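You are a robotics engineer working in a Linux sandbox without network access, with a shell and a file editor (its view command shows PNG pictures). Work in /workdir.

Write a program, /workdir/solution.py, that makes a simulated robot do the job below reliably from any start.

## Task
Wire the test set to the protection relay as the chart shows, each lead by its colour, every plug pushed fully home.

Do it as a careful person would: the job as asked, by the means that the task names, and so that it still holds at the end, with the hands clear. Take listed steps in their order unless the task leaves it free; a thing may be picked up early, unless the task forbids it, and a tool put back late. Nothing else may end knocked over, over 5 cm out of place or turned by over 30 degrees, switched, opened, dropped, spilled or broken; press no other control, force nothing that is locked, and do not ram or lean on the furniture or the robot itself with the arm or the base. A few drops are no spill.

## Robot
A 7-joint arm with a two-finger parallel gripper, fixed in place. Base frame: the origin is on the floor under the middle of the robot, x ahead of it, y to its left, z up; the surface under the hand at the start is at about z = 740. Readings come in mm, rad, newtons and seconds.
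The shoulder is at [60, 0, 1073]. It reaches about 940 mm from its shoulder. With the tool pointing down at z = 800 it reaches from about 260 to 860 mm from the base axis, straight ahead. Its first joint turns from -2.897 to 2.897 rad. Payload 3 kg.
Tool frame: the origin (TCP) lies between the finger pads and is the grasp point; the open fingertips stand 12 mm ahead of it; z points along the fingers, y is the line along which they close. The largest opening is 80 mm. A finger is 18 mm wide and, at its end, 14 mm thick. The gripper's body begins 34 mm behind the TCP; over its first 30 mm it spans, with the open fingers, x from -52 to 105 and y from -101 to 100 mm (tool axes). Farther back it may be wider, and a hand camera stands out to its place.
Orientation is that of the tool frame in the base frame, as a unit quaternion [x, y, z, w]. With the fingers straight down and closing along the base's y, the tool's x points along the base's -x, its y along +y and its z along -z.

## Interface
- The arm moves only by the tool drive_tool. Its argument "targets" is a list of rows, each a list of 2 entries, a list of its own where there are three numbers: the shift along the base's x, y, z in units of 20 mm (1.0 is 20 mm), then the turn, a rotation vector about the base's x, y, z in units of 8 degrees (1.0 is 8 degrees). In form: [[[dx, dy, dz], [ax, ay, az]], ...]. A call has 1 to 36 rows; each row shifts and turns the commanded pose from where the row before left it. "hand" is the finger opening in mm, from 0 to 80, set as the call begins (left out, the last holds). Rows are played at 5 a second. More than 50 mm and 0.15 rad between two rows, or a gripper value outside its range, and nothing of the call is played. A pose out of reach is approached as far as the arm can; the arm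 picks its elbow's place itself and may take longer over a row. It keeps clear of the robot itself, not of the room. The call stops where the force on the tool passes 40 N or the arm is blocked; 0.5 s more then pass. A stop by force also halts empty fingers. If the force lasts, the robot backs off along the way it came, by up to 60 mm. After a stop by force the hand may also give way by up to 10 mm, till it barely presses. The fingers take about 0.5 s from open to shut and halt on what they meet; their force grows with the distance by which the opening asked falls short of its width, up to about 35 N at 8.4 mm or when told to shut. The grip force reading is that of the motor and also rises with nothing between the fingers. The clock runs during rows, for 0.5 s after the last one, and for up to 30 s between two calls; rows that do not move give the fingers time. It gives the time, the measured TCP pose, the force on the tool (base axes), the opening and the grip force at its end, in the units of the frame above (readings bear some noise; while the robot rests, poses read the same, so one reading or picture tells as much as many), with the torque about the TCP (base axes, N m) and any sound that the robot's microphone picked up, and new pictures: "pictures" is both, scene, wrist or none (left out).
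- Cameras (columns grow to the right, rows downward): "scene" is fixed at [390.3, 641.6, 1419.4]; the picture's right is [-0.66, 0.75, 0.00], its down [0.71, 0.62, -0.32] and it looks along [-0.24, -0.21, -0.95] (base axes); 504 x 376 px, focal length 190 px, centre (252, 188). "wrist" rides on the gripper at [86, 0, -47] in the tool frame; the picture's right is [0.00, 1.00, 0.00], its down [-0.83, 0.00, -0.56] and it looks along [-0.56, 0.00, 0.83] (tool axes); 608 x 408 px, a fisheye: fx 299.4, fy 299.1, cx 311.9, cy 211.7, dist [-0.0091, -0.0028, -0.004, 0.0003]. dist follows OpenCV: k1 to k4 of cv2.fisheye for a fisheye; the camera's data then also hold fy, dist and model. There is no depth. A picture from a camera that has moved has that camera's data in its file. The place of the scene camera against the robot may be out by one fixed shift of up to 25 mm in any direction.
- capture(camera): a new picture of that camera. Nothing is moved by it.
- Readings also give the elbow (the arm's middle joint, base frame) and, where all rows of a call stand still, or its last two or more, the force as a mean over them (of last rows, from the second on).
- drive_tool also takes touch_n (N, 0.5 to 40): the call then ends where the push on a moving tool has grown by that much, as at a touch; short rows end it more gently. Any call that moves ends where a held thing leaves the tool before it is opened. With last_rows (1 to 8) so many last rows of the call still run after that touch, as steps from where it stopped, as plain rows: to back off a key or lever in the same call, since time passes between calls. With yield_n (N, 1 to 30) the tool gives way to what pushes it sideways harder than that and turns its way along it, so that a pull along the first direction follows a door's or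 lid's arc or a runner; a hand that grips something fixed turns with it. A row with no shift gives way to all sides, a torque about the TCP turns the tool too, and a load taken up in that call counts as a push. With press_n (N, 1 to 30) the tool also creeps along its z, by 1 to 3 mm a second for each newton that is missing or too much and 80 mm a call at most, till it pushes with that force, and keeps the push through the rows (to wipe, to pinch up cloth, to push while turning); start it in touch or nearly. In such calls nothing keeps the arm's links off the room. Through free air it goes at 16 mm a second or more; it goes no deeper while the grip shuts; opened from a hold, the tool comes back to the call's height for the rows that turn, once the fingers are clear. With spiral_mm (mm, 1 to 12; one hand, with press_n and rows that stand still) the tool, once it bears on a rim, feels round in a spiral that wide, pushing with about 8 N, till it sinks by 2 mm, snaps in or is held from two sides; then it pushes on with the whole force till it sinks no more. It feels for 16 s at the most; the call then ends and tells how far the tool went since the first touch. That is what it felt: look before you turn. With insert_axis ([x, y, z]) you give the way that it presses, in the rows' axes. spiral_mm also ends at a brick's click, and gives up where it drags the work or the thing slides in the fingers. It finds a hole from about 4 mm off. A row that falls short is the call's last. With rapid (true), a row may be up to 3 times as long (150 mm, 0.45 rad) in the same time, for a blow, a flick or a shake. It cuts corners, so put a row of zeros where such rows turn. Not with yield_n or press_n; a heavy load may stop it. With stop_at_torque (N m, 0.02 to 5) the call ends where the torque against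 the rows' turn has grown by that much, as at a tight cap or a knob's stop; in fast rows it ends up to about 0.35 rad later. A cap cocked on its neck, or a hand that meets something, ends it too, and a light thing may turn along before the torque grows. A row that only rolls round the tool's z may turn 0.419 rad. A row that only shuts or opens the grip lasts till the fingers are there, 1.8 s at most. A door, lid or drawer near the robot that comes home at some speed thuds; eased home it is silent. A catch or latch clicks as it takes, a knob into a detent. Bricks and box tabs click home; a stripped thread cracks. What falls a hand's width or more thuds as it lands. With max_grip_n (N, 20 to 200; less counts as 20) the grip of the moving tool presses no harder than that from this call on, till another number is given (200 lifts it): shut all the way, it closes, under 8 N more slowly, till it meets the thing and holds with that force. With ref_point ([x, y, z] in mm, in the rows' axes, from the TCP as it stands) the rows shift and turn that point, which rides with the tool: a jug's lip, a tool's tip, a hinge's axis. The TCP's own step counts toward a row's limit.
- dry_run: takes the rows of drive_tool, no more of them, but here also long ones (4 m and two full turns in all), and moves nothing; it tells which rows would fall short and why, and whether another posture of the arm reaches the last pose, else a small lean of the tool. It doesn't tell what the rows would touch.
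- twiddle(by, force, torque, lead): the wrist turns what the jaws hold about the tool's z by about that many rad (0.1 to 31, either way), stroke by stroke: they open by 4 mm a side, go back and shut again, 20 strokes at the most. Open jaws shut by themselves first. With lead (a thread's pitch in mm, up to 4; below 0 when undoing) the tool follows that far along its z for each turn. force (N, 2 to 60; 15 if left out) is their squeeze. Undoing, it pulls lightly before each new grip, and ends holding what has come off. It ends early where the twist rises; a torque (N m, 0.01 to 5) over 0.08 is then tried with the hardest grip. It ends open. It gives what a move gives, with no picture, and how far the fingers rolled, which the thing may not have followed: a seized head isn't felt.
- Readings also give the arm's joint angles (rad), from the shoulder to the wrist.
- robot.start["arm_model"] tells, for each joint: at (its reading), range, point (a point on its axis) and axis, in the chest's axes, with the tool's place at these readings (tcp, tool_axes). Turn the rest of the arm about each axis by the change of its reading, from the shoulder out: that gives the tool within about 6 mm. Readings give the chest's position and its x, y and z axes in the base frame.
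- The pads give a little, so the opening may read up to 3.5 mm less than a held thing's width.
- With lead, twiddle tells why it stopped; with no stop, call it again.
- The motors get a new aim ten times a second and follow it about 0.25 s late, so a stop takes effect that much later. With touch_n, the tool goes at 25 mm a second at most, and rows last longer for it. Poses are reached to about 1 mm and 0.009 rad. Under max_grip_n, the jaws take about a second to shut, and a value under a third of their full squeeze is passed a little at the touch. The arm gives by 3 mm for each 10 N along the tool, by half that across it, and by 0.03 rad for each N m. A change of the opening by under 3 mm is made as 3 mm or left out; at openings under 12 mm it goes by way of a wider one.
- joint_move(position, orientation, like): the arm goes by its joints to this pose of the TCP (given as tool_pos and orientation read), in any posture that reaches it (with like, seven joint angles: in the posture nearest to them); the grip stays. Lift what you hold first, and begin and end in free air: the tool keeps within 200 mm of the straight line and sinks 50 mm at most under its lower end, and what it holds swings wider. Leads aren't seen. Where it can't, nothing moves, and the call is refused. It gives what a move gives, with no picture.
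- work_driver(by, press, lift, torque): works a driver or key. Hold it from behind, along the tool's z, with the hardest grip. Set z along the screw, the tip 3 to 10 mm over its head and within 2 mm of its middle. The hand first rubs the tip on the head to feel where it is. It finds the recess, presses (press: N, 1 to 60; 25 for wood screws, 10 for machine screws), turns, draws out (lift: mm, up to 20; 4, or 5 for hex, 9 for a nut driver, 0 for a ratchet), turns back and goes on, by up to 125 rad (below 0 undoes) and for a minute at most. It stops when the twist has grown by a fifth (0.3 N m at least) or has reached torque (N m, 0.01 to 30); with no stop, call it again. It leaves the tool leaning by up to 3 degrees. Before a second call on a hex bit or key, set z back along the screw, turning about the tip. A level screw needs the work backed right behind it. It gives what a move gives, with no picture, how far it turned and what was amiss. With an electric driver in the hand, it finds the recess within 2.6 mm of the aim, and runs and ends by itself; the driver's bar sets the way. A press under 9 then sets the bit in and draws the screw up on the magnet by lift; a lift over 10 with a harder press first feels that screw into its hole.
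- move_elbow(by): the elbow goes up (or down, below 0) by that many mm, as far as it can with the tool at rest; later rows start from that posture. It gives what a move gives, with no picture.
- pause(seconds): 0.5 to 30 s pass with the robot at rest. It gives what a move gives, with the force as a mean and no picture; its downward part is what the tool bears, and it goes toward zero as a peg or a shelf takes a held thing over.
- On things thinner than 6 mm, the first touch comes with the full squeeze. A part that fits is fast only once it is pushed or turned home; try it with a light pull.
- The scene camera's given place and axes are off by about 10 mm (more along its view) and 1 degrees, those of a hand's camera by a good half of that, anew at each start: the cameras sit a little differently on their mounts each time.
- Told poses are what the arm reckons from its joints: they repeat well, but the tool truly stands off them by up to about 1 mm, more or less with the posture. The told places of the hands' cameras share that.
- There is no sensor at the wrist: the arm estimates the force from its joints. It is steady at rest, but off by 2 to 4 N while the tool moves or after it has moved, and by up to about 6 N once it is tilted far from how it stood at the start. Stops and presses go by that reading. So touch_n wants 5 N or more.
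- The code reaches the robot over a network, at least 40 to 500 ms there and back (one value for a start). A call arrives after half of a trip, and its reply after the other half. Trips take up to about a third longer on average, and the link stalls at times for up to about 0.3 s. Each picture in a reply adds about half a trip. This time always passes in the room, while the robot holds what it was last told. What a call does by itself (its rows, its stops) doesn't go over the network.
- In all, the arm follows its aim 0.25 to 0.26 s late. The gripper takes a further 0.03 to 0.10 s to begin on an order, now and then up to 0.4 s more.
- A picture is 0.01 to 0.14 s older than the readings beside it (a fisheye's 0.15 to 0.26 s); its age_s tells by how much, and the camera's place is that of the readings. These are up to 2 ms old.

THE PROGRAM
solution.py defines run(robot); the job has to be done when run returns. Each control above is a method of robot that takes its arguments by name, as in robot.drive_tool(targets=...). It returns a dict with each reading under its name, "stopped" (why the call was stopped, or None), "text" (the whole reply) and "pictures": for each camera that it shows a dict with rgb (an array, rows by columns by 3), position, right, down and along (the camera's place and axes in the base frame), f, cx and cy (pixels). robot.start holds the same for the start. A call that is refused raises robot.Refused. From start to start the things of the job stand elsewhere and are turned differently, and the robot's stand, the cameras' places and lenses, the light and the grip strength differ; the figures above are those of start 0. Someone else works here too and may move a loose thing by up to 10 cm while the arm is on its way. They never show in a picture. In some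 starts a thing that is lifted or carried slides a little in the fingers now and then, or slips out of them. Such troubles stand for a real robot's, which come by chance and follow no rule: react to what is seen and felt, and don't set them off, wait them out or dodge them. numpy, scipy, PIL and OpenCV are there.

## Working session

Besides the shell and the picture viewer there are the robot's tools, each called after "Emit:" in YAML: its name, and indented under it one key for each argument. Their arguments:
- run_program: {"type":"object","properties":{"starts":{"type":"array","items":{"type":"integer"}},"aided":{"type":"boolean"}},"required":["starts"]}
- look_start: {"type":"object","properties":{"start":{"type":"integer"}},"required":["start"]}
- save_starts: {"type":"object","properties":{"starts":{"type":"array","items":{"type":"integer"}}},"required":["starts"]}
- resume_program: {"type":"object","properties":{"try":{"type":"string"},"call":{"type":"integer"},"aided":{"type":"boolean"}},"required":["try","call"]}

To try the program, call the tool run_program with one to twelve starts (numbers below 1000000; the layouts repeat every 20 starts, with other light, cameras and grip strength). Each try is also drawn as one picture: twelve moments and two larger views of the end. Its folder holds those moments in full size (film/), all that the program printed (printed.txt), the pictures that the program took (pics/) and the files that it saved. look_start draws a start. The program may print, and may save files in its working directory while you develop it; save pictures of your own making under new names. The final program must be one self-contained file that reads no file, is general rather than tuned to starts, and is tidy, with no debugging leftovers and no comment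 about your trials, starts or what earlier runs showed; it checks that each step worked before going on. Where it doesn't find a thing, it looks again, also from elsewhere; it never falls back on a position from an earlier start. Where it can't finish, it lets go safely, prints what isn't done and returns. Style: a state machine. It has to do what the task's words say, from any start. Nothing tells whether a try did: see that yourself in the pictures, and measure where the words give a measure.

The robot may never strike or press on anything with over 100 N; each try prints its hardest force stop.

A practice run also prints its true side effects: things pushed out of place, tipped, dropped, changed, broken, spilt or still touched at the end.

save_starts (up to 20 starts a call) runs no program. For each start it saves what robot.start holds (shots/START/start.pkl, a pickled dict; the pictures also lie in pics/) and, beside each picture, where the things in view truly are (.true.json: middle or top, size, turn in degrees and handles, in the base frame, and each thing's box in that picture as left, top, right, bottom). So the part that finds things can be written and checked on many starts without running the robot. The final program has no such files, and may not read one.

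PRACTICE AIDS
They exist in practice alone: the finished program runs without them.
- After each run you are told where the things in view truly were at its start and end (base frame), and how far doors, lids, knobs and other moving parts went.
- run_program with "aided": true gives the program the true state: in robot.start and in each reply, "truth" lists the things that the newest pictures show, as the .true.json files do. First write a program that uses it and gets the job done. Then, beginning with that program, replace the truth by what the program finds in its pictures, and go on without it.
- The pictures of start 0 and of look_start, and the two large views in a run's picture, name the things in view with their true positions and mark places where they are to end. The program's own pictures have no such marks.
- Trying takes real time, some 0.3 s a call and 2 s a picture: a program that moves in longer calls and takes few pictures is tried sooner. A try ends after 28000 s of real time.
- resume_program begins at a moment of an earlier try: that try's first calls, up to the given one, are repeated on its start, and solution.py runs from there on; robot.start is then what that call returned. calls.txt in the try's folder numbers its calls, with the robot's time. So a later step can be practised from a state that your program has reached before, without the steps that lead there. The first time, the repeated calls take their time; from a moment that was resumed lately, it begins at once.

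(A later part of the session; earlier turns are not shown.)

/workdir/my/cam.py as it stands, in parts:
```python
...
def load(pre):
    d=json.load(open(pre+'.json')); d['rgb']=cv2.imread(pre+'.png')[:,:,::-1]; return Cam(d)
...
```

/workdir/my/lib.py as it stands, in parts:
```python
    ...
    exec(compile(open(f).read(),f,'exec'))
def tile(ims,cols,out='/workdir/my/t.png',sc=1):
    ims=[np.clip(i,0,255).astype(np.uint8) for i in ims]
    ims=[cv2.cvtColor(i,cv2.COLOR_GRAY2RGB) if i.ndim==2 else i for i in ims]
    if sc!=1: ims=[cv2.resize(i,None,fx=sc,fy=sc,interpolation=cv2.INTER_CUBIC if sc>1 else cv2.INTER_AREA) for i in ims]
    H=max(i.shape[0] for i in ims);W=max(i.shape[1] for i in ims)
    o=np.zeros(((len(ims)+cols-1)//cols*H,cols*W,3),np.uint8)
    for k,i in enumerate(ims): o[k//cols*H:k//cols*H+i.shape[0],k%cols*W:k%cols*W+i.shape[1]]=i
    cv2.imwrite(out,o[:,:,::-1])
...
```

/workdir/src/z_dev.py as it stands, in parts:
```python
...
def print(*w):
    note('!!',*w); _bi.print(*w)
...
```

View /workdir/runs/009_start1/film.png

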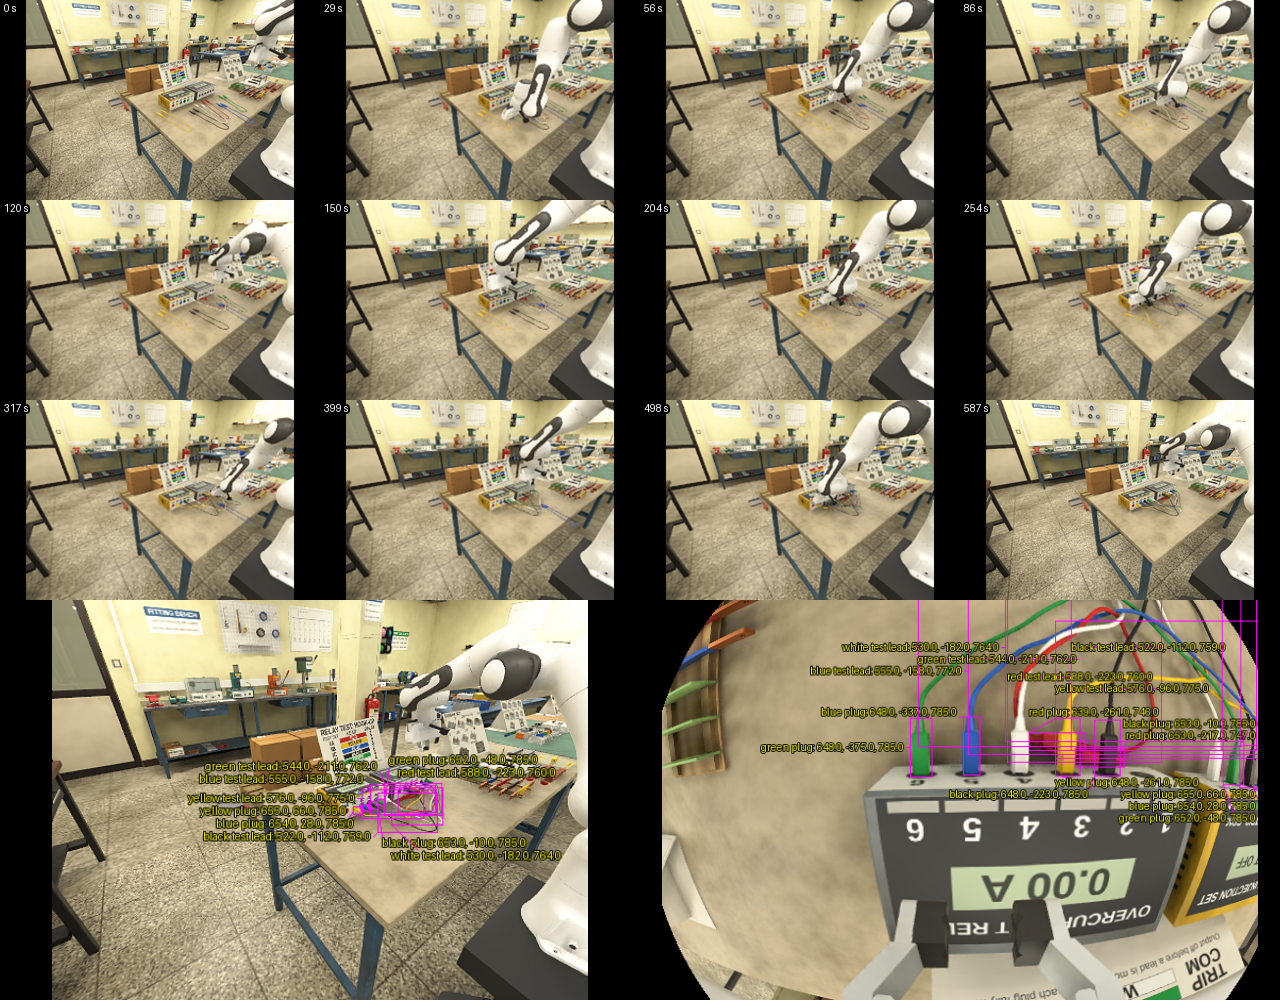

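```bash
cd /workdir; for s in 0 2; do echo == $s; grep -v -E "\] (survey|look_closely|grasp|carry|insert|let_go)$" runs/009_start$s/notes.txt | grep -v -E "\] (red|yellow|blue|black|green|white) \[" | sed 's/stopped in row 10: it sank and bears again.*//' | cut -c1-170 | grep -E "\] (red|yellow|blue|black|green|white) \(|touch|!!|miss|to \[|bench|TXT|STOP|\] \(" ; done
```

```text
== 0
[7 18s] !! chart: red to 1, yellow to 3, blue to 5, black to 2, green to 6, white to 4
[7 18s] touch_bench
[11 28s] bench seen 739.1 felt 740.3 [0.9, -0.8, 0.6]
[16 43s] black (3, 0) [334.6 555.  744.8] yaw 59 pitch -1 match 0.90 along -10 skew 0 tilt 12.0 cost 0.1 pull 0
[20 50s] miss [-0.4  0.5 -0.1] gap 11.6
[26 63s] touch [-8.9 -0.8 -0.2] end [ 1.9 -0.9 -0.4] snap True gap 11.6 
[32 78s] black (3, 1) [383.8 535.2 745.3] yaw 77 pitch -0 match 0.90 along -13 skew -8 tilt 12.0 cost 2.6 pull 0
[34 83s] !! black lead: the hand met something on its way down
[39 97s] white (5, 1) [449.3 457.9 748.6] yaw 42 pitch -0 match 0.90 along -10 skew 0 tilt 12.0 cost 0.1 pull 0
[43 104s] miss [-0.2 -0.2  0. ] gap 11.6
[49 118s] touch [-18.   -0.1   0.3] end [ 1.1 -0.9  2.2] snap True gap 11.6 
[55 134s] green (4, 1) [628.8 198.7 748.4] yaw 70 pitch -1 match 0.93 along -10 skew 0 tilt 12.0 cost 0.1 pull 0
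[59 141s] miss [-0.1  0.2 -0.2] gap 11.6
[65 154s] touch [-16.3  -0.7   0.8] end [ 2.1 -0.6  1.9] snap True gap 11.6 
[71 168s] green (4, 0) [578.3 241.2 746.7] yaw 64 pitch 0 match 0.90 along -10 skew 0 tilt 12.0 cost 1.4 pull 29
[75 176s] miss [0.2 0.3 2.3] gap 11.6
[81 191s] touch [-17.2  -0.4   0. ] end [ 0.3 -0.4  0.5] snap True gap 11.4 
[87 205s] red (0, 0) [489.6 388.4 749.9] yaw 24 pitch -2 match 0.93 along -7 skew 0 tilt 12.0 cost 0.3 pull 0
[91 213s] miss [-0.3  0.1  0.1] gap 11.6
[97 229s] touch [-19.3   0.6   0. ] end [ 0.9 -0.7  3.4] snap True gap 11.6 
[103 242s] blue (2, 1) [577.8 258.4 746.1] yaw 53 pitch 0 match 0.93 along -10 skew 0 tilt 12.0 cost 0.7 pull 18
[107 249s] miss [-0.5  0.1  0.1] gap 11.6
[113 262s] touch [-16.5  -0.3  -0.4] end [ 0.9 -0.6  0.4] snap True gap 11.6 
[119 277s] blue (2, 0) [561.8 329.9 747.2] yaw 53 pitch 0 match 0.88 along -1 skew 0 tilt 12.0 cost 3.9 pull 20
[123 284s] miss [1.4 0.5 3.5] gap 11.6
[129 304s] touch [-3.  -0.4 -0.6] end [ 2.8 -0.6 -0.3] snap True gap 11.4 
[135 313s] TXT out of reach, approached as far as the arm can: row 13 (row 13: the arm is stretched; short by 23.0 mm and 0.0 rad)
[135 319s] yellow (1, 0) [306.5 770.9 746.8] yaw 19 pitch 3 match 0.81 along -10 skew -8 tilt 12.0 cost 1.0 pull 0
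[139 326s] miss [ 0.2 -0.  -0.7] gap 11.6
[145 342s] touch [-5.  -0.8 -0.6] end [-0.9 -0.8 -0.2] snap True gap 11.6 
[151 351s] TXT out of reach, approached as far as the arm can: row 15 (row 15: the arm is stretched; short by 40.0 mm and 0.0 rad)
[151 357s] yellow (1, 1) [277.8 711.  747.3] yaw 70 pitch 2 match 0.87 along -34 skew -25 tilt 20.0 cost 17.3 pull 0
[155 364s] miss [0.2 0.3 0.5] gap 2.4
[155 364s] to [-100.  350.  -39.]
[163 386s] yellow (1, 1) [189.5 655.9 750.6] yaw 106 pitch -2 match 0.85 along -7 skew 0 tilt 12.0 cost 0.3 pull 0
[167 394s] miss [0.3 0.4 0.3] gap 11.6
[173 412s] touch [-18.7  -0.1  -0.6] end [ 0.9 -0.7  4.4] snap True gap 11.6 
[179 424s] white (5, 0) [418.6 522.6 752. ] yaw 80 pitch -9 match 0.92 along -34 skew 0 tilt 20.0 cost 40.7 pull 73
[181 430s] !! white lead: the hand met something on its way down
[186 442s] white (5, 0) [418.5 521.9 749.6] yaw 80 pitch -7 match 0.91 along -34 skew 0 tilt 20.0 cost 38.2 pull 74
[188 448s] !! white lead: the hand met something on its way down
[193 460s] white (5, 0) [419.1 521.3 751.8] yaw 80 pitch -5 match 0.89 along -34 skew 0 tilt 20.0 cost 43.0 pull 72
[195 466s] !! white lead: the hand met something on its way down
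[200 478s] white (5, 0) [418.9 521.5 750.3] yaw 81 pitch -4 match 0.90 along -34 skew 0 tilt 20.0 cost 37.6 pull 73
[202 484s] !! white lead: the hand met something on its way down
[207 496s] white (5, 0) [418.7 521.5 750.4] yaw 81 pitch -4 match 0.91 along -34 skew 0 tilt 20.0 cost 39.5 pull 74
[209 501s] !! white lead: the hand met something on its way down
[214 514s] white (5, 0) [418.8 521.5 750. ] yaw 81 pitch -3 match 0.90 along -34 skew 0 tilt 20.0 cost 35.8 pull 72
[216 519s] !! white lead: the hand met something on its way down
[221 532s] white (5, 0) [418.7 522.2 749.1] yaw 81 pitch -4 match 0.90 along -34 skew -8 tilt 12.0 cost 37.7 pull 74
[223 536s] !! white lead: the hand met something on its way down
[234 560s] !! red lead: no plug of it was found that can be taken
[234 560s] !! black lead: no plug of it was found that can be taken
[236 567s] (0, 0) [ 0.5 -0.8  0. ] 0.9
[236 567s] (1, 0) [-0.6 -0.9  0. ] 0.85
[236 567s] (2, 0) [ 0.3 -0.9  0. ] 0.84
[236 567s] (3, 0) [-5.3  0.3  0. ] 0.73
[236 567s] (4, 0) [0.9 0.7 0. ] 0.85
[238 571s] (1, 1) [-1.9  1.   0. ] 0.85
[238 571s] (2, 1) [0.8 0.8 0. ] 0.87
[238 571s] (4, 1) [0.8 0.7 0. ] 0.92
[238 571s] (5, 1) [-0.2  0.7  0. ] 0.88
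[239 572s] !! Not done: red lead at the relay; black lead at the relay; white lead at the test set
== 2
[7 19s] !! chart: red to 1, yellow to 3, blue to 5, black to 2, green to 6, white to 4
[7 19s] touch_bench
[11 29s] bench seen 739.5 felt 740.5 [-0.4, 0.8, 3.1]
[16 44s] black (3, 0) [ 369.6 -349.6  746.5] yaw -56 pitch -2 match 0.87 along -10 skew 0 tilt 12.0 cost 0.1 pull 0
[20 52s] miss [-0.1  0.6  0.4] gap 11.5
[26 64s] touch [-9.7 -0.3 -0.5] end [ 1.6 -0.2 -0.1] snap True gap 11.5 
[32 79s] white (5, 1) [ 275.2 -431.8  748.9] yaw -49 pitch 0 match 0.88 along -10 skew 0 tilt 12.0 cost 0.1 pull 0
[36 87s] miss [-0.2 -0.1 -0.2] gap 11.5
[42 104s] touch [-17.3   0.    0.1] end [ 1.8 -0.4  2.4] snap True gap 11.5 
[48 118s] white (5, 0) [ 304.5 -416.9  750.8] yaw -1 pitch 1 match 0.88 along -13 skew 0 tilt 12.0 cost 4.0 pull 45
[52 127s] miss [-0.  -0.1 -0.1] gap 11.5
[58 144s] touch [-18.6  -0.8  -0.1] end [ 2.7 -0.7  3. ] snap True gap 11.5 
[64 159s] black (3, 1) [ 345.1 -412.3  744.1] yaw -41 pitch -1 match 0.90 along -13 skew 0 tilt 12.0 cost 2.1 pull 0
[68 167s] miss [0.5 0.6 0.7] gap 11.5
[74 184s] touch [-21.1   0.1   0.5] end [-1.3  0.2 -2.3] snap True gap 11.5 
[80 198s] yellow (1, 0) [ 473.7 -285.3  745.6] yaw -79 pitch 1 match 0.88 along -10 skew 0 tilt 12.0 cost 0.1 pull 0
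[84 206s] miss [-0.2 -0.2  0.7] gap 11.5
[90 223s] touch [-5.9 -0.3 -0.2] end [-3.2  0.3  0.5] snap False gap 11.5 
[90 223s] !! yellow lead: the plug did not go home
[91 225s] to [-100.  196.  -39.]
[99 244s] green (4, 1) [  57.3 -648.5  748.5] yaw -46 pitch -3 match 0.93 along -10 skew 0 tilt 12.0 cost 0.1 pull 0
[103 252s] miss [ 0.2 -0.6  0.7] gap 11.5
[109 267s] touch [-17.1  -0.3   0.3] end [ 2.5 -0.7  1.9] snap True gap 11.5 
[115 282s] red (0, 0) [ 229.1 -490.5  749.7] yaw -42 pitch -2 match 0.92 along -7 skew 0 tilt 12.0 cost 1.0 pull 23
[119 289s] miss [0.9 0.2 0.1] gap 11.5
[125 311s] touch [-16.    0.   -1.6] end [ 0.7 -1.   4.5] snap True gap 11.5 
[131 324s] green (4, 0) [ 120.  -652.1  748.3] yaw -62 pitch 1 match 0.83 along -13 skew 0 tilt 12.0 cost 10.4 pull 52
[135 332s] miss [ 0.5 -0.9  2.8] gap 11.5
[141 348s] touch [-12.7  -0.9  -0.3] end [ 1.  -0.5 -0.4] snap True gap 11.5 
[147 363s] yellow (1, 0) [ 429.1 -295.3  747.9] yaw -14 pitch 0 match 0.86 along -10 skew 0 tilt 12.0 cost 2.0 pull 30
[150 370s] !! yellow lead: the hand met something on its way down
[155 384s] yellow (1, 0) [ 428.2 -295.4  747.6] yaw -17 pitch -0 match 0.86 along -10 skew 0 tilt 12.0 cost 1.5 pull 21
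[158 390s] !! yellow lead: the hand met something on its way down
[163 404s] yellow (1, 0) [ 427.9 -295.2  749.2] yaw -17 pitch 0 match 0.86 along -10 skew 0 tilt 12.0 cost 5.2 pull 20
[166 411s] !! yellow lead: the hand met something on its way down
[171 425s] yellow (1, 0) [ 427.9 -294.9  749.6] yaw -17 pitch -0 match 0.86 along -10 skew 0 tilt 12.0 cost 5.5 pull 20
[174 432s] !! yellow lead: the hand met something on its way down
[179 446s] yellow (1, 0) [ 427.9 -294.9  750.3] yaw -17 pitch -1 match 0.87 along -13 skew 0 tilt 12.0 cost 6.1 pull 18
[183 454s] miss [-0.3  0.2 -0.1] gap 11.5
[189 467s] touch [-18.9  -0.7  -0.5] end [ 2.1 -0.3  3.4] snap True gap 11.5 
[195 480s] blue (2, 0) [ 205.6 -463.1  755.4] yaw -161 pitch 1 match 0.87 along 21 skew -180 tilt 12.0 cost 12.2 pull 0
[199 488s] miss [-0.2  0.4 -0.8] gap 11.5
[199 488s] to [-204.  -56.  -39.]
[207 510s] red (0, 1) [ 201.8 -574.4  747.6] yaw -92 pitch -1 match 0.88 along -34 skew 8 tilt 12.0 cost 22.1 pull 53
[211 519s] miss [ 0.2 -1.1  4.6] gap 2.5
[211 519s] to [-100.  -14.  -39.]
[219 540s] red (0, 1) [ 242.2 -508.2  755.2] yaw -53 pitch -7 match 0.86 along -13 skew 0 tilt 12.0 cost 11.9 pull 52
[223 547s] miss [0.5 0.2 0.2] gap 11.5
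[229 565s] touch [-20.9  -0.6  -0.6] end [-0.9 -0.7  3.5] snap True gap 11.5 
[235 580s] blue (2, 0) [ 189.6 -534.   749.5] yaw -116 pitch -4 match 0.88 along -13 skew 8 tilt 20.0 cost 18.8 pull 52
[239 589s] miss [ 0.6 -0.7  1.8] gap 11.5
[245 603s] touch [-14.   -0.3   0.1] end [-2.2 -0.6  0.7] snap True gap 11.5 
[251 618s] yellow (1, 1) [ 419.4 -372.3  749.3] yaw -44 pitch 0 match 0.86 along -34 skew 0 tilt 12.0 cost 16.9 pull 71
[253 622s] !! yellow lead: the hand met something on its way down
[258 635s] yellow (1, 1) [ 419.8 -372.4  749.3] yaw -47 pitch 1 match 0.85 along -34 skew 0 tilt 12.0 cost 19.4 pull 71
[260 640s] !! yellow lead: the hand met something on its way down
[270 662s] TXT out of reach, approached as far as the arm can: row 6 (row 6: the arm is stretched; short by 5.0 mm and 0.0 rad)
[270 664s] !! blue lead: no plug of it was found that can be taken
[272 671s] (0, 0) [ 0.8 -0.4  0. ] 0.87
[272 671s] (1, 0) [-0.8 -0.3  0. ] 0.85
[272 671s] (2, 0) [ 0.6 -0.9  0. ] 0.89
[272 671s] (3, 0) [ 1.8 -0.2  0. ] 0.81
[272 671s] (4, 0) [ 0.6 -0.1  0. ] 0.91
[272 671s] (5, 0) [-0.9 -0.3  0. ] 0.87
[274 675s] (0, 1) [ 0.5 -0.2  0. ] 0.9
[274 675s] (3, 1) [ 1.8 -0.1  0. ] 0.79
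[274 675s] (4, 1) [1.7 0.3 0. ] 0.88
[274 675s] (5, 1) [-0.4  0.3  0. ] 0.85
[275 677s] !! Not done: yellow lead at the relay; blue lead at the relay
```

```bash
cd /workdir; cat > my/show.py <<'E'
# usage: show.py run cols scale call...   (pictures by call number from rec/)
import sys,pickle,cv2,numpy as np
run=sys.argv[1]; cols=int(sys.argv[2]); sc=float(sys.argv[3]); ims=[]
import glob,os
have=sorted(int(os.path.basename(f)[:4]) for f in glob.glob(f'/workdir/runs/{run}/rec/*.pkl'))
for c in sys.argv[4:]:
    c=min(have,key=lambda h:abs(h-int(c)))
    d=pickle.load(open(f'/workdir/runs/{run}/rec/{c:04d}.pkl','rb'))
    im=np.ascontiguousarray(d['r']['pictures']['wrist']['rgb'][::-1,::-1,::-1]).astype(np.uint8)
    im=cv2.resize(im,None,fx=sc,fy=sc,interpolation=cv2.INTER_CUBIC if sc>1 else cv2.INTER_AREA)
    cv2.putText(im,f"{c} {d['state']}",(3,14),0,0.5,(0,255,255),1); ims.append(im)
H,W=ims[0].shape[:2]; o=np.zeros(((len(ims)+cols-1)//cols*H,cols*W,3),np.uint8)
for k,i in enumerate(ims): o[k//cols*H:k//cols*H+H,k%cols*W:k%cols*W+W]=i
cv2.imwrite('/workdir/my/t.png',o)
E
rm -f my/t.png; python3 my/show.py 009_start1 3 1 14 23 32 39 46 62 94 126 155
```

```text
(no output)
```

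View /workdir/my/t.png

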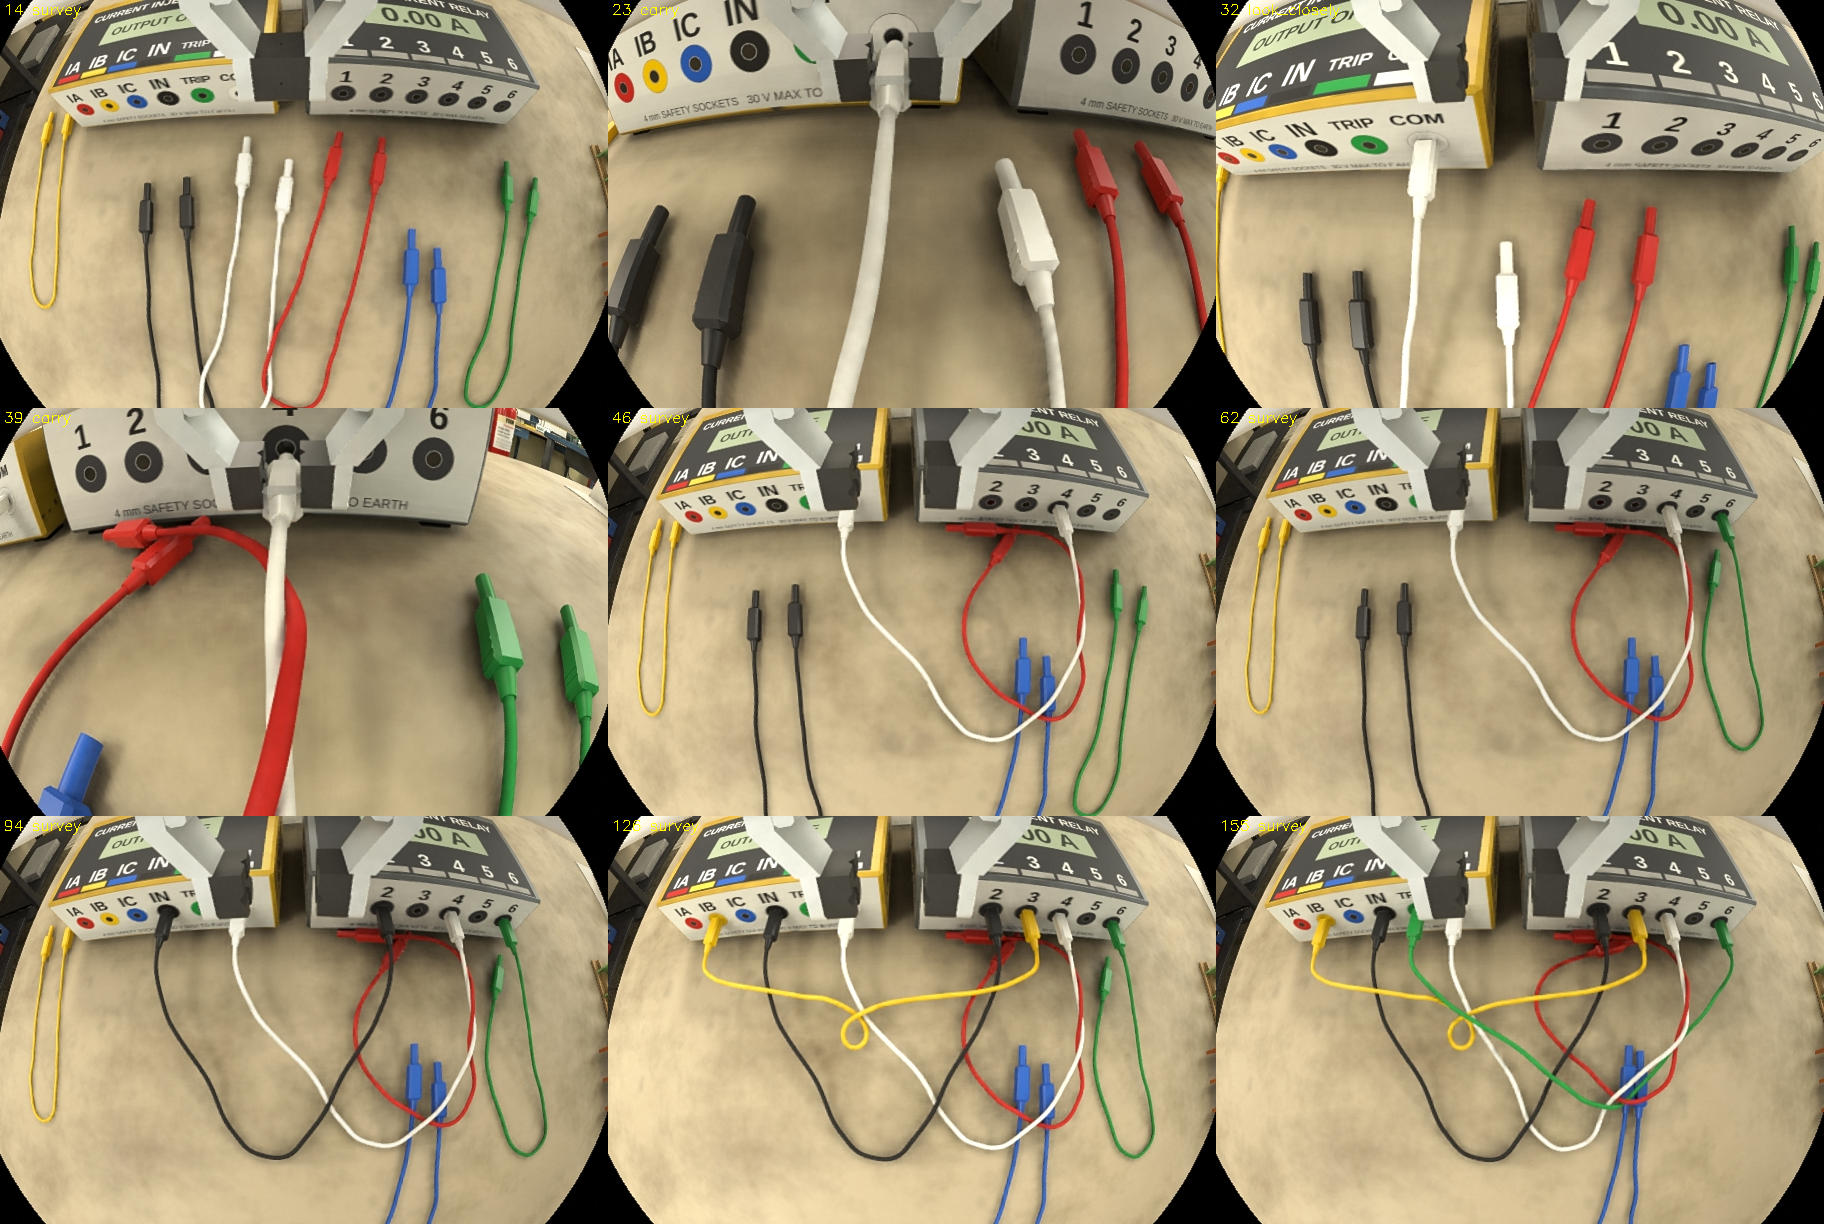

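```bash
cd /workdir; rm -f my/t.png; python3 my/show.py 009_start0 3 1 14 30 32 53 85 101 133 177 179
```

```text
(no output)
```

View /workdir/my/t.png

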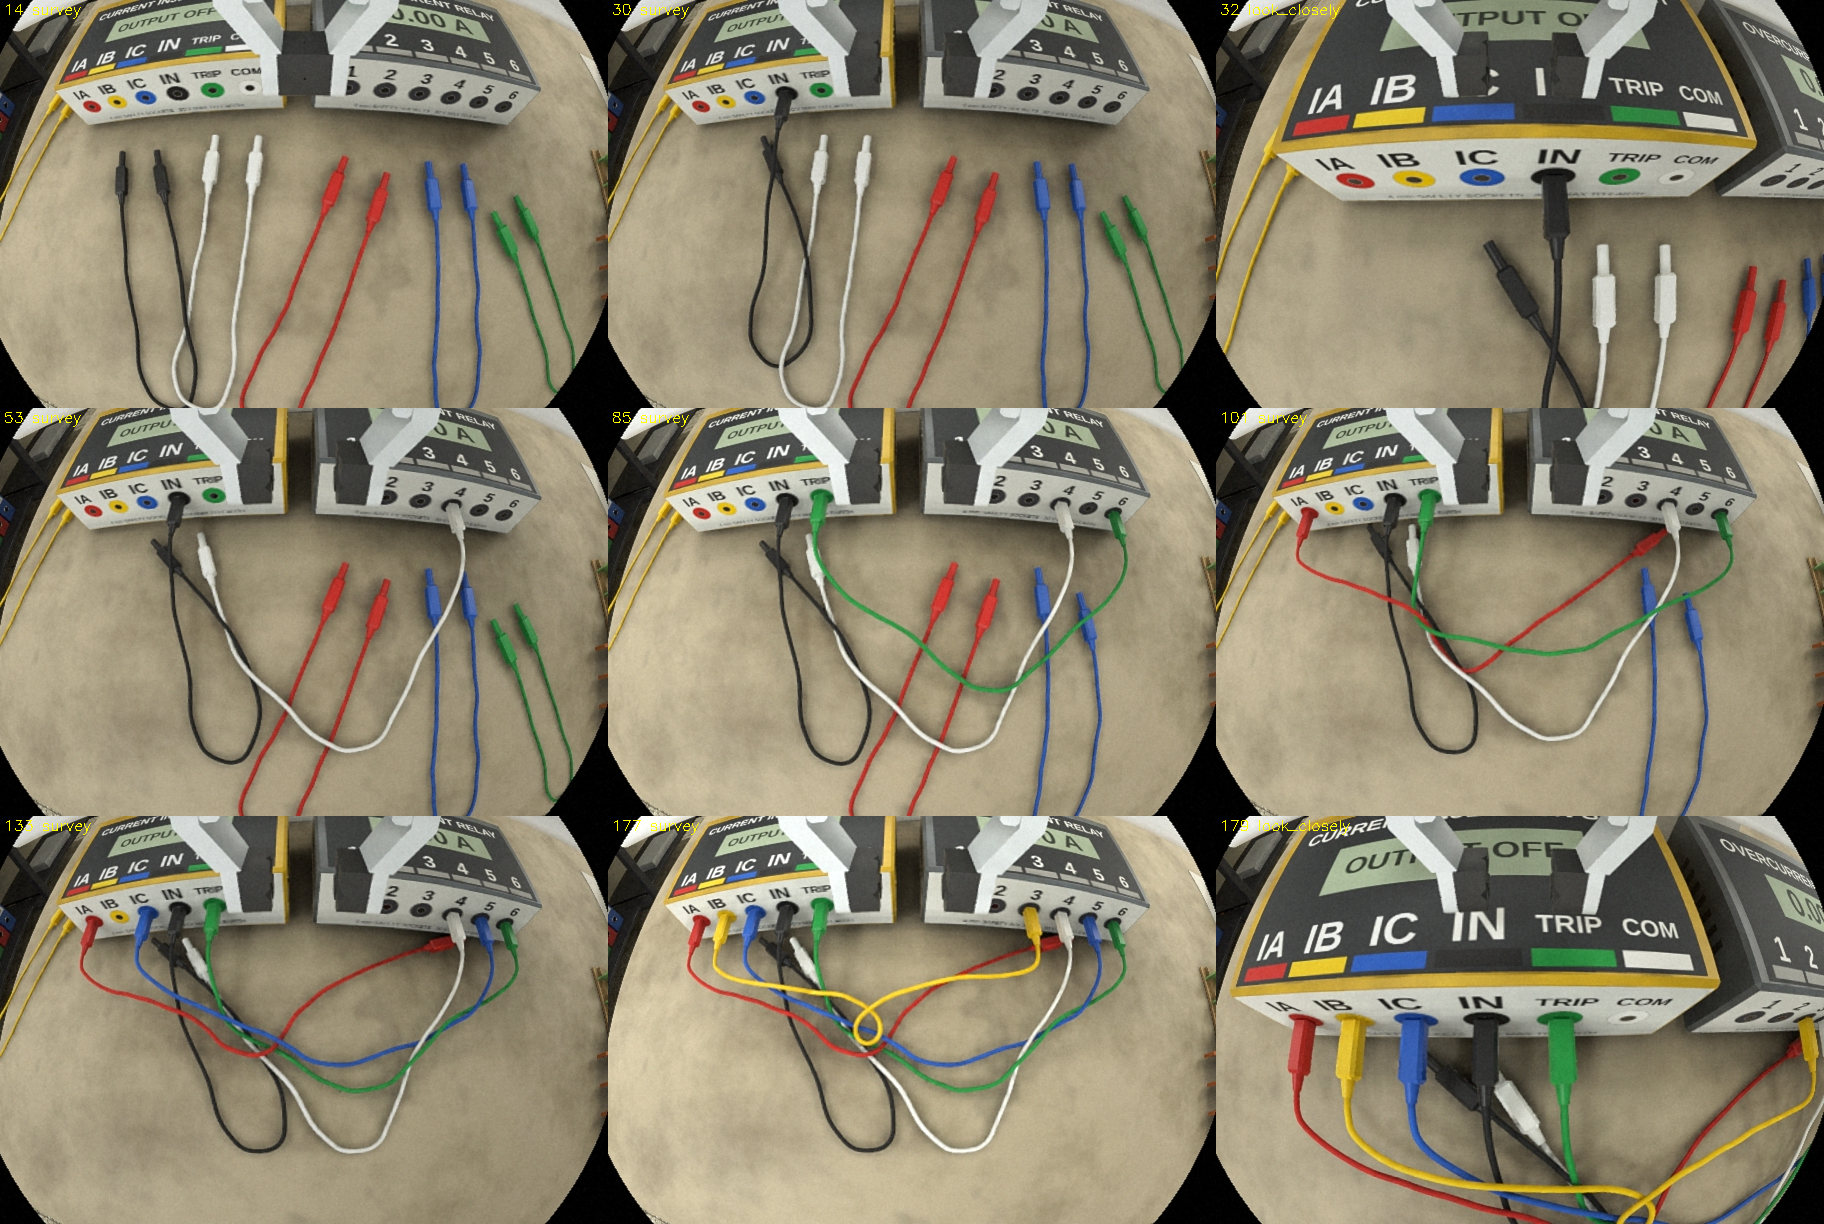

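```bash
cd /workdir; grep -A6 "met something" runs/009_start0/notes.txt | head -30 | cut -c1-260; grep -A7 "met something" runs/009_start2/notes.txt | grep -E "\] \[|contact|stopped"| cut -c1-260; echo; grep -A7 "met something" runs/009_start4/notes.txt | grep -E "\] \[|contact_f"| cut -c1-200; rm -f my/t.png; python3 my/show.py 009_start2 3 1 14 62 80 87 97 147 193 233 249
```

```text
[34 83s] !! black lead: the hand met something on its way down
[34 83s] [ 0.71357585  0.71535703 37.9       ] t: 83.2
tool_pos: [380.9, 521.4, 792.6]
orientation: [-0.566, 0.818, 0.058, 0.089]
contact_force: [0.4, -2.6, 4.0]
ft_torque: [0.27, 0.04, -0.08]
finger_gap: 21.4
--
[181 430s] !! white lead: the hand met something on its way down
[181 430s] [ 0.46337408  1.06149741 26.612292  ] t: 429.6
tool_pos: [412.7, 488.4, 790.2]
orientation: [-0.633, 0.754, 0.111, 0.138]
contact_force: [-0.2, 0.0, 4.6]
ft_torque: [0.14, 0.09, -0.05]
finger_gap: 15.3
--
[188 448s] !! white lead: the hand met something on its way down
[188 448s] [ 1.65530342  0.47873127 28.59919112] t: 447.8
tool_pos: [413.9, 486.9, 788.4]
orientation: [-0.631, 0.755, 0.112, 0.14]
contact_force: [-1.4, 0.8, 5.9]
ft_torque: [0.04, -0.01, -0.08]
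finger_gap: 15.5
--
[195 466s] !! white lead: the hand met something on its way down
[195 466s] [ 0.40782287 -0.34713001 27.48660433] t: 465.6
tool_pos: [413.5, 485.3, 788.4]
orientation: [-0.635, 0.752, 0.112, 0.135]
contact_force: [-1.1, -3.1, 2.4]
ft_torque: [0.27, 0.07, -0.13]
[150 370s] [ 1.06915521 -0.49741629  9.8       ] t: 369.7
contact_force: [1.3, 0.2, 4.7]
[158 390s] [ 1.66849789 -0.72699289  8.3       ] t: 390.4
contact_force: [0.7, 0.6, 4.6]
[166 411s] [ 1.64913282 -0.36965621  8.5       ] t: 411.2
contact_force: [1.7, 0.0, 5.5]
[174 432s] [1.51607338 0.40102496 7.18441597] t: 432.2
contact_force: [1.1, 0.3, 5.4]
[253 622s] [ 0.21704116 -1.23484373 36.4       ] t: 622.3
contact_force: [-0.5, 2.6, 4.4]
[260 640s] [ 0.84882432 -0.60512387 36.2       ] t: 639.8
contact_force: [-1.1, 0.6, 5.4]

[140 380s] [ 0.68170066  0.61845883 35.35448369] t: 380.2
contact_force: [0.9, -1.1, 3.3]
[148 400s] [ 0.7530656  -0.35226552 11.5       ] t: 400.3
contact_force: [0.9, -0.4, 1.6]
[226 594s] [-0.74016325  0.65210591 10.71697747] t: 594.0
contact_force: [2.4, -0.1, 1.9]
[233 612s] [-0.40081649  0.1614985  38.9696181 ] t: 612.2
contact_force: [0.3, 0.2, 4.4]
[240 631s] [ 0.4445503  0.5015019 39.6      ] t: 631.0
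contact_force: [0.4, -1.0, 5.3]
[247 650s] [ 0.35898332  0.55507883 40.2       ] t: 649.9
contact_force: [0.2, -0.5, 5.0]
[310 810s] [-0.58182896  0.64885548  7.7       ] t: 810.4
contact_force: [0.1, 1.4, 3.6]
[318 832s] [-0.27086272  0.53283296  5.7       ] t: 831.5
contact_force: [1.4, 2.4, 2.6]
[325 851s] [ 0.53568697  0.69786183 26.99075851] t: 850.9
contact_force: [1.2, -0.3, 4.1]
[332 871s] [ 0.66670651  0.98979179 26.42473887] t: 870.7
contact_force: [0.6, -0.9, 2.8]
[339 890s] [ 0.27903625  1.20484674 32.38220007] t: 890.1
contact_force: [-0.1, -0.6, 4.6]
```

View /workdir/my/t.png

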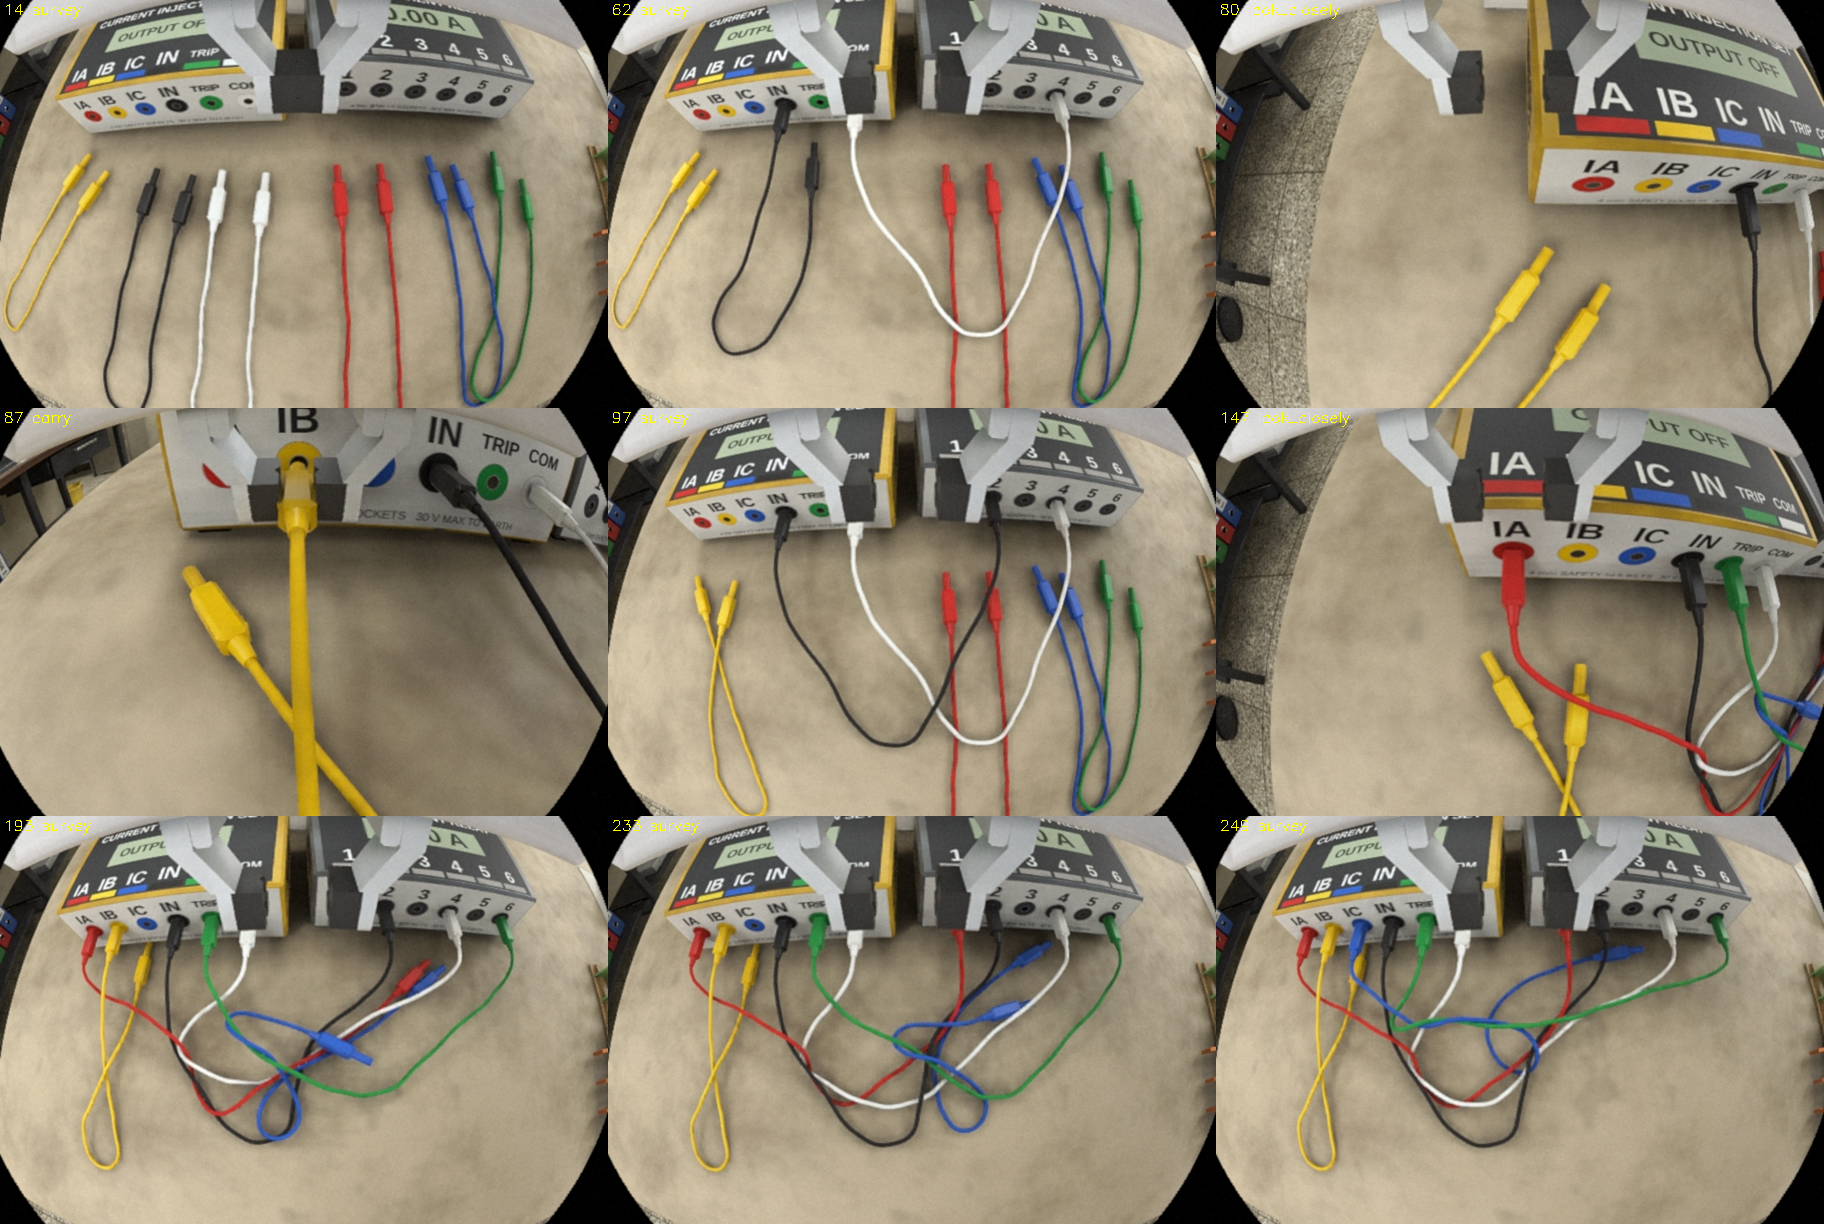

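```bash
cd /workdir; sed -n 84,94p runs/009_start2/calls.txt | cut -c1-420; cp solution.py my/sol_009.py; python3 - <<'E'
import pickle
d=pickle.load(open('runs/009_start2/rec/0087.pkl','rb')); print(d['held'],d['cases'],d['goal'],d['r']['tool_pos'])
E
cat > solution.py <<'E'
import numpy as np
S=[[0,0,0],[0,0,0]]
def run(robot):
    r=robot.start; p0=np.array(r['tool_pos']); print(r['text'])
    a=np.radians(-45.0); h=np.array([np.cos(a),np.sin(a),0])
    def log(n,r): print(n,round(r['t'],1),'d',round((np.array(r['tool_pos'])-p0)@h,1),'z',r['tool_pos'][2],'F',round(np.array(r['contact_force'])@h,1),r['contact_force'],r['finger_gap'],[l for l in r['text'].split('\n') if 'heard' in l],r['stopped'])
    for i in range(16):
        r=robot.drive_tool(targets=[[(h*2/20).tolist(),[0,0,0]],S,S]); log(i,r)
        if r['stopped']: break
    r=robot.capture(camera='wrist')
    for i in range(8):
        r=robot.drive_tool(targets=[[(-h*2/20).tolist(),[0,0,0]],S,S]); log(-i,r)
E
```

```text
84 205.6 s drive_tool
85 207.9 s drive_tool
86 209.8 s drive_tool
87 211.9 s drive_tool
88 213.1 s drive_tool
89 215.3 s drive_tool
90 223.3 s drive_tool
91 225.2 s drive_tool
92 228.9 s drive_tool
93 230.6 s drive_tool
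94 231.9 s drive_tool
(array([-9.72831203,  0.        , 11.17526964]), array([-0.97813039,  0.        ,  0.2078355 ])) [(array([ 418.76937246, -420.11843141,  785.46794623]), np.float64(-44.99192927126947)), (array([ 230.31778314, -635.11021018,  785.46794623]), np.float64(-42.99726848805124))] (1, 0) [421.4, -341.8, 794.4]
```

Emit:
resume_program:
  try: "009_start2"
  call: 88

```text
start 2: the program ran to its end; ended at 244 s after 25 calls; force stops 0; side effects: rt yellow a is still touched; picture: runs/010_start2/film.png
truly, at the start (base frame, mm): red test lead middle [109.0, -413.0, 743.0]; red plug middle [230.0, -491.0, 746.0], turned -132.0 degrees; red plug middle [199.0, -525.0, 746.0], turned -132.0 degrees; yellow test lead middle [423.0, -151.0, 743.0]; yellow plug middle [473.0, -286.0, 746.0], turned -169.0 degrees; yellow plug middle [429.0, -295.0, 746.0], turned -169.0 degrees; blue test lead middle [36.0, -501.0, 743.0]; blue plug middle [165.0, -575.0, 746.0], turned -126.0 degrees; blue plug middle [136.0, -592.0, 746.0], turned -122.0 degrees; black test lead middle [272.0, -245.0, 743.0]; black plug middle [369.0, -350.0, 746.0], turned -146.0 degrees; black plug middle [332.0, -375.0, 746.0], turned -146.0 degrees; green test lead middle [4.0, -531.0, 743.0]; green plug middle [111.0, -644.0, 746.0], turned -140.0 degrees; green plug middle [58.0, -649.0, 746.0], turned -136.0 degrees; white test lead middle [200.0, -310.0, 743.0]
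truly, at the end (base frame, mm): red test lead middle [109.0, -413.0, 743.0]; red plug middle [230.0, -491.0, 746.0], turned -132.0 degrees; red plug middle [199.0, -525.0, 746.0], turned -132.0 degrees; yellow test lead middle [333.0, -280.0, 752.0]; yellow plug middle [449.0, -370.0, 785.0], turned -135.0 degrees; yellow plug middle [449.0, -315.0, 746.0], turned -89.0 degrees; blue test lead middle [33.0, -505.0, 743.0]; blue plug middle [163.0, -575.0, 746.0], turned -119.0 degrees; blue plug middle [136.0, -592.0, 746.0], turned -122.0 degrees; black test lead middle [234.0, -416.0, 763.0]; black plug middle [396.0, -425.0, 785.0], turned -135.0 degrees; black plug middle [260.0, -585.0, 785.0], turned -134.0 degrees; green test lead middle [4.0, -531.0, 743.0]; green plug middle [111.0, -644.0, 746.0], turned -140.0 degrees; green plug middle [58.0, -649.0, 746.0], turned -136.0 degrees; white test lead middle [178.0, -474.0, 763.0]
t: 213.1
tool_pos: [426.1, -345.6, 794.3]
orientation: [0.382, 0.918, -0.039, 0.097]
contact_force: [-0.6, -0.2, 2.6]
ft_torque: [-0.02, -0.16, -0.18]
finger_gap: 11.5
grasp_force: 31.9
joint angles: [-0.89, 0.41, 0.07, 2.477, -0.36, 0.051, 0.318]
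elbow: [190.9, -153.0, 1329.9]
joints allow a turn about the tool's z of: [2.967, -4.538]
chest position: [0.1, -0.0, 1073.0]
chest axes: [[1.0, 0.0, 0.0], [0.0, 1.0, 0.0], [0.0, 0.0, 1.0]]
0 214.3 d 2.3 z 794.4 F -0.4 [0.3, 0.9, 2.0] 11.5 [] None
1 215.6 d 3.6 z 794.4 F -1.8 [-1.8, 0.7, 1.4] 11.5 [] None
2 216.9 d 5.7 z 794.2 F -0.4 [-0.2, 0.4, 1.6] 11.5 [] None
3 218.2 d 7.8 z 794.3 F -1.1 [-2.2, -0.6, 1.4] 11.5 [] None
4 219.5 d 9.4 z 794.2 F -3.5 [-2.9, 2.1, 2.4] 11.5 [] None
5 220.8 d 10.5 z 794.2 F -6.4 [-5.6, 3.5, 2.9] 11.5 [] None
6 222.0 d 12.2 z 794.1 F -6.1 [-4.3, 4.3, 2.9] 11.5 [] None
7 223.3 d 14.1 z 794.3 F -5.2 [-4.9, 2.4, 2.3] 11.5 [] None
8 224.6 d 16.3 z 794.4 F -8.1 [-7.3, 4.1, 2.3] 11.5 [] None
9 225.9 d 16.9 z 794.1 F -9.8 [-7.6, 6.3, 3.1] 11.5 [] None
10 227.2 d 18.0 z 794.3 F -13.6 [-10.9, 8.4, 4.2] 11.5 [] None
11 228.4 d 18.6 z 794.3 F -16.5 [-13.2, 10.1, 4.5] 11.5 [] None
12 229.7 d 20.8 z 794.4 F -16.5 [-13.1, 10.3, 6.6] 11.5 [] None
13 231.0 d 22.9 z 794.3 F -16.1 [-11.3, 11.5, 5.5] 11.5 ['heard: snap'] None
14 232.3 d 23.0 z 794.3 F -20.0 [-14.0, 14.3, 6.4] 11.5 [] None
15 233.6 d 23.1 z 794.0 F -25.5 [-19.0, 17.1, 7.1] 11.5 [] None
0 235.2 d 23.1 z 794.0 F -23.3 [-17.0, 16.0, 7.1] 11.5 [] None
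-1 236.4 d 23.1 z 793.9 F -16.8 [-13.0, 10.8, 5.2] 11.5 [] None
-2 237.7 d 23.1 z 793.9 F -9.4 [-7.8, 5.5, 1.5] 11.5 [] None
-3 239.0 d 23.1 z 793.9 F -4.0 [-3.3, 2.4, -0.2] 11.5 [] None
-4 240.3 d 23.1 z 793.8 F 2.2 [0.4, -2.7, -2.2] 11.5 [] None
-5 241.5 d 22.8 z 793.5 F 7.5 [4.9, -5.7, -3.8] 11.5 [] None
-6 242.8 d 22.6 z 793.6 F 13.6 [8.7, -10.6, -5.1] 11.5 [] None
-7 244.1 d 21.1 z 793.9 F 14.4 [8.2, -12.2, -4.5] 11.5 [] None
```

```bash
cd /workdir; cat > solution.py <<'E'
import numpy as np
S=[[0,0,0],[0,0,0]]
def run(robot):
    r=robot.start; p0=np.array(r['tool_pos'])
    a=np.radians(-45.0); h=np.array([np.cos(a),np.sin(a),0])
    def log(n,r): print(n,round(r['t'],1),'d',round((np.array(r['tool_pos'])-p0)@h,1),'z',r['tool_pos'][2],'F',round(np.array(r['contact_force'])@h,1),r['contact_force'],r['finger_gap'],[l for l in r['text'].split('\n') if l.split(':')[0] not in ('t','tool_pos','orientation','contact_force','ft_torque','finger_gap','grasp_force','joint angles','elbow','chest position','chest axes') and 'joints allow' not in l],r['stopped'])
    r=robot.drive_tool(targets=[[(h*3/20).tolist(),[0,0,0]]]*7,touch_n=6); log('touch',r)
    r=robot.drive_tool(targets=[S]*8,press_n=29,insert_axis=h.tolist()); log('press',r)
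    r=robot.drive_tool(targets=[S]*2); log('still',r)
    r=robot.drive_tool(targets=[S]*5,press_n=29,insert_axis=h.tolist()); log('press',r)
    r=robot.drive_tool(targets=[S]*2,hand=21); log('open',r)
    r=robot.drive_tool(targets=[S]*2); log('still',r)
    print([k for k in r])
E
python3 -c "
import json;d=json.load(open('/workdir/shots/0/pics/000_scene.true.json')) if False else None
import glob;f=sorted(glob.glob('/workdir/shots/*/pics/*wrist.true.json'))
import collections;c=collections.Counter()
for x in f:
    for t in (lambda d:d if isinstance(d,list) else d.get('things',d))(json.load(open(x))): c[t['name']]+=1; last=t if 'relay' in t['name'] else globals().get('last')
print(c,last)
"
```

```text
Counter({'red plug': 40, 'blue plug': 40, 'black plug': 40, 'green plug': 39, 'yellow plug': 36, 'red test lead': 20, 'yellow test lead': 20, 'blue test lead': 20, 'black test lead': 20, 'green test lead': 20, 'white test lead': 20, 'white plug': 5}) None
```

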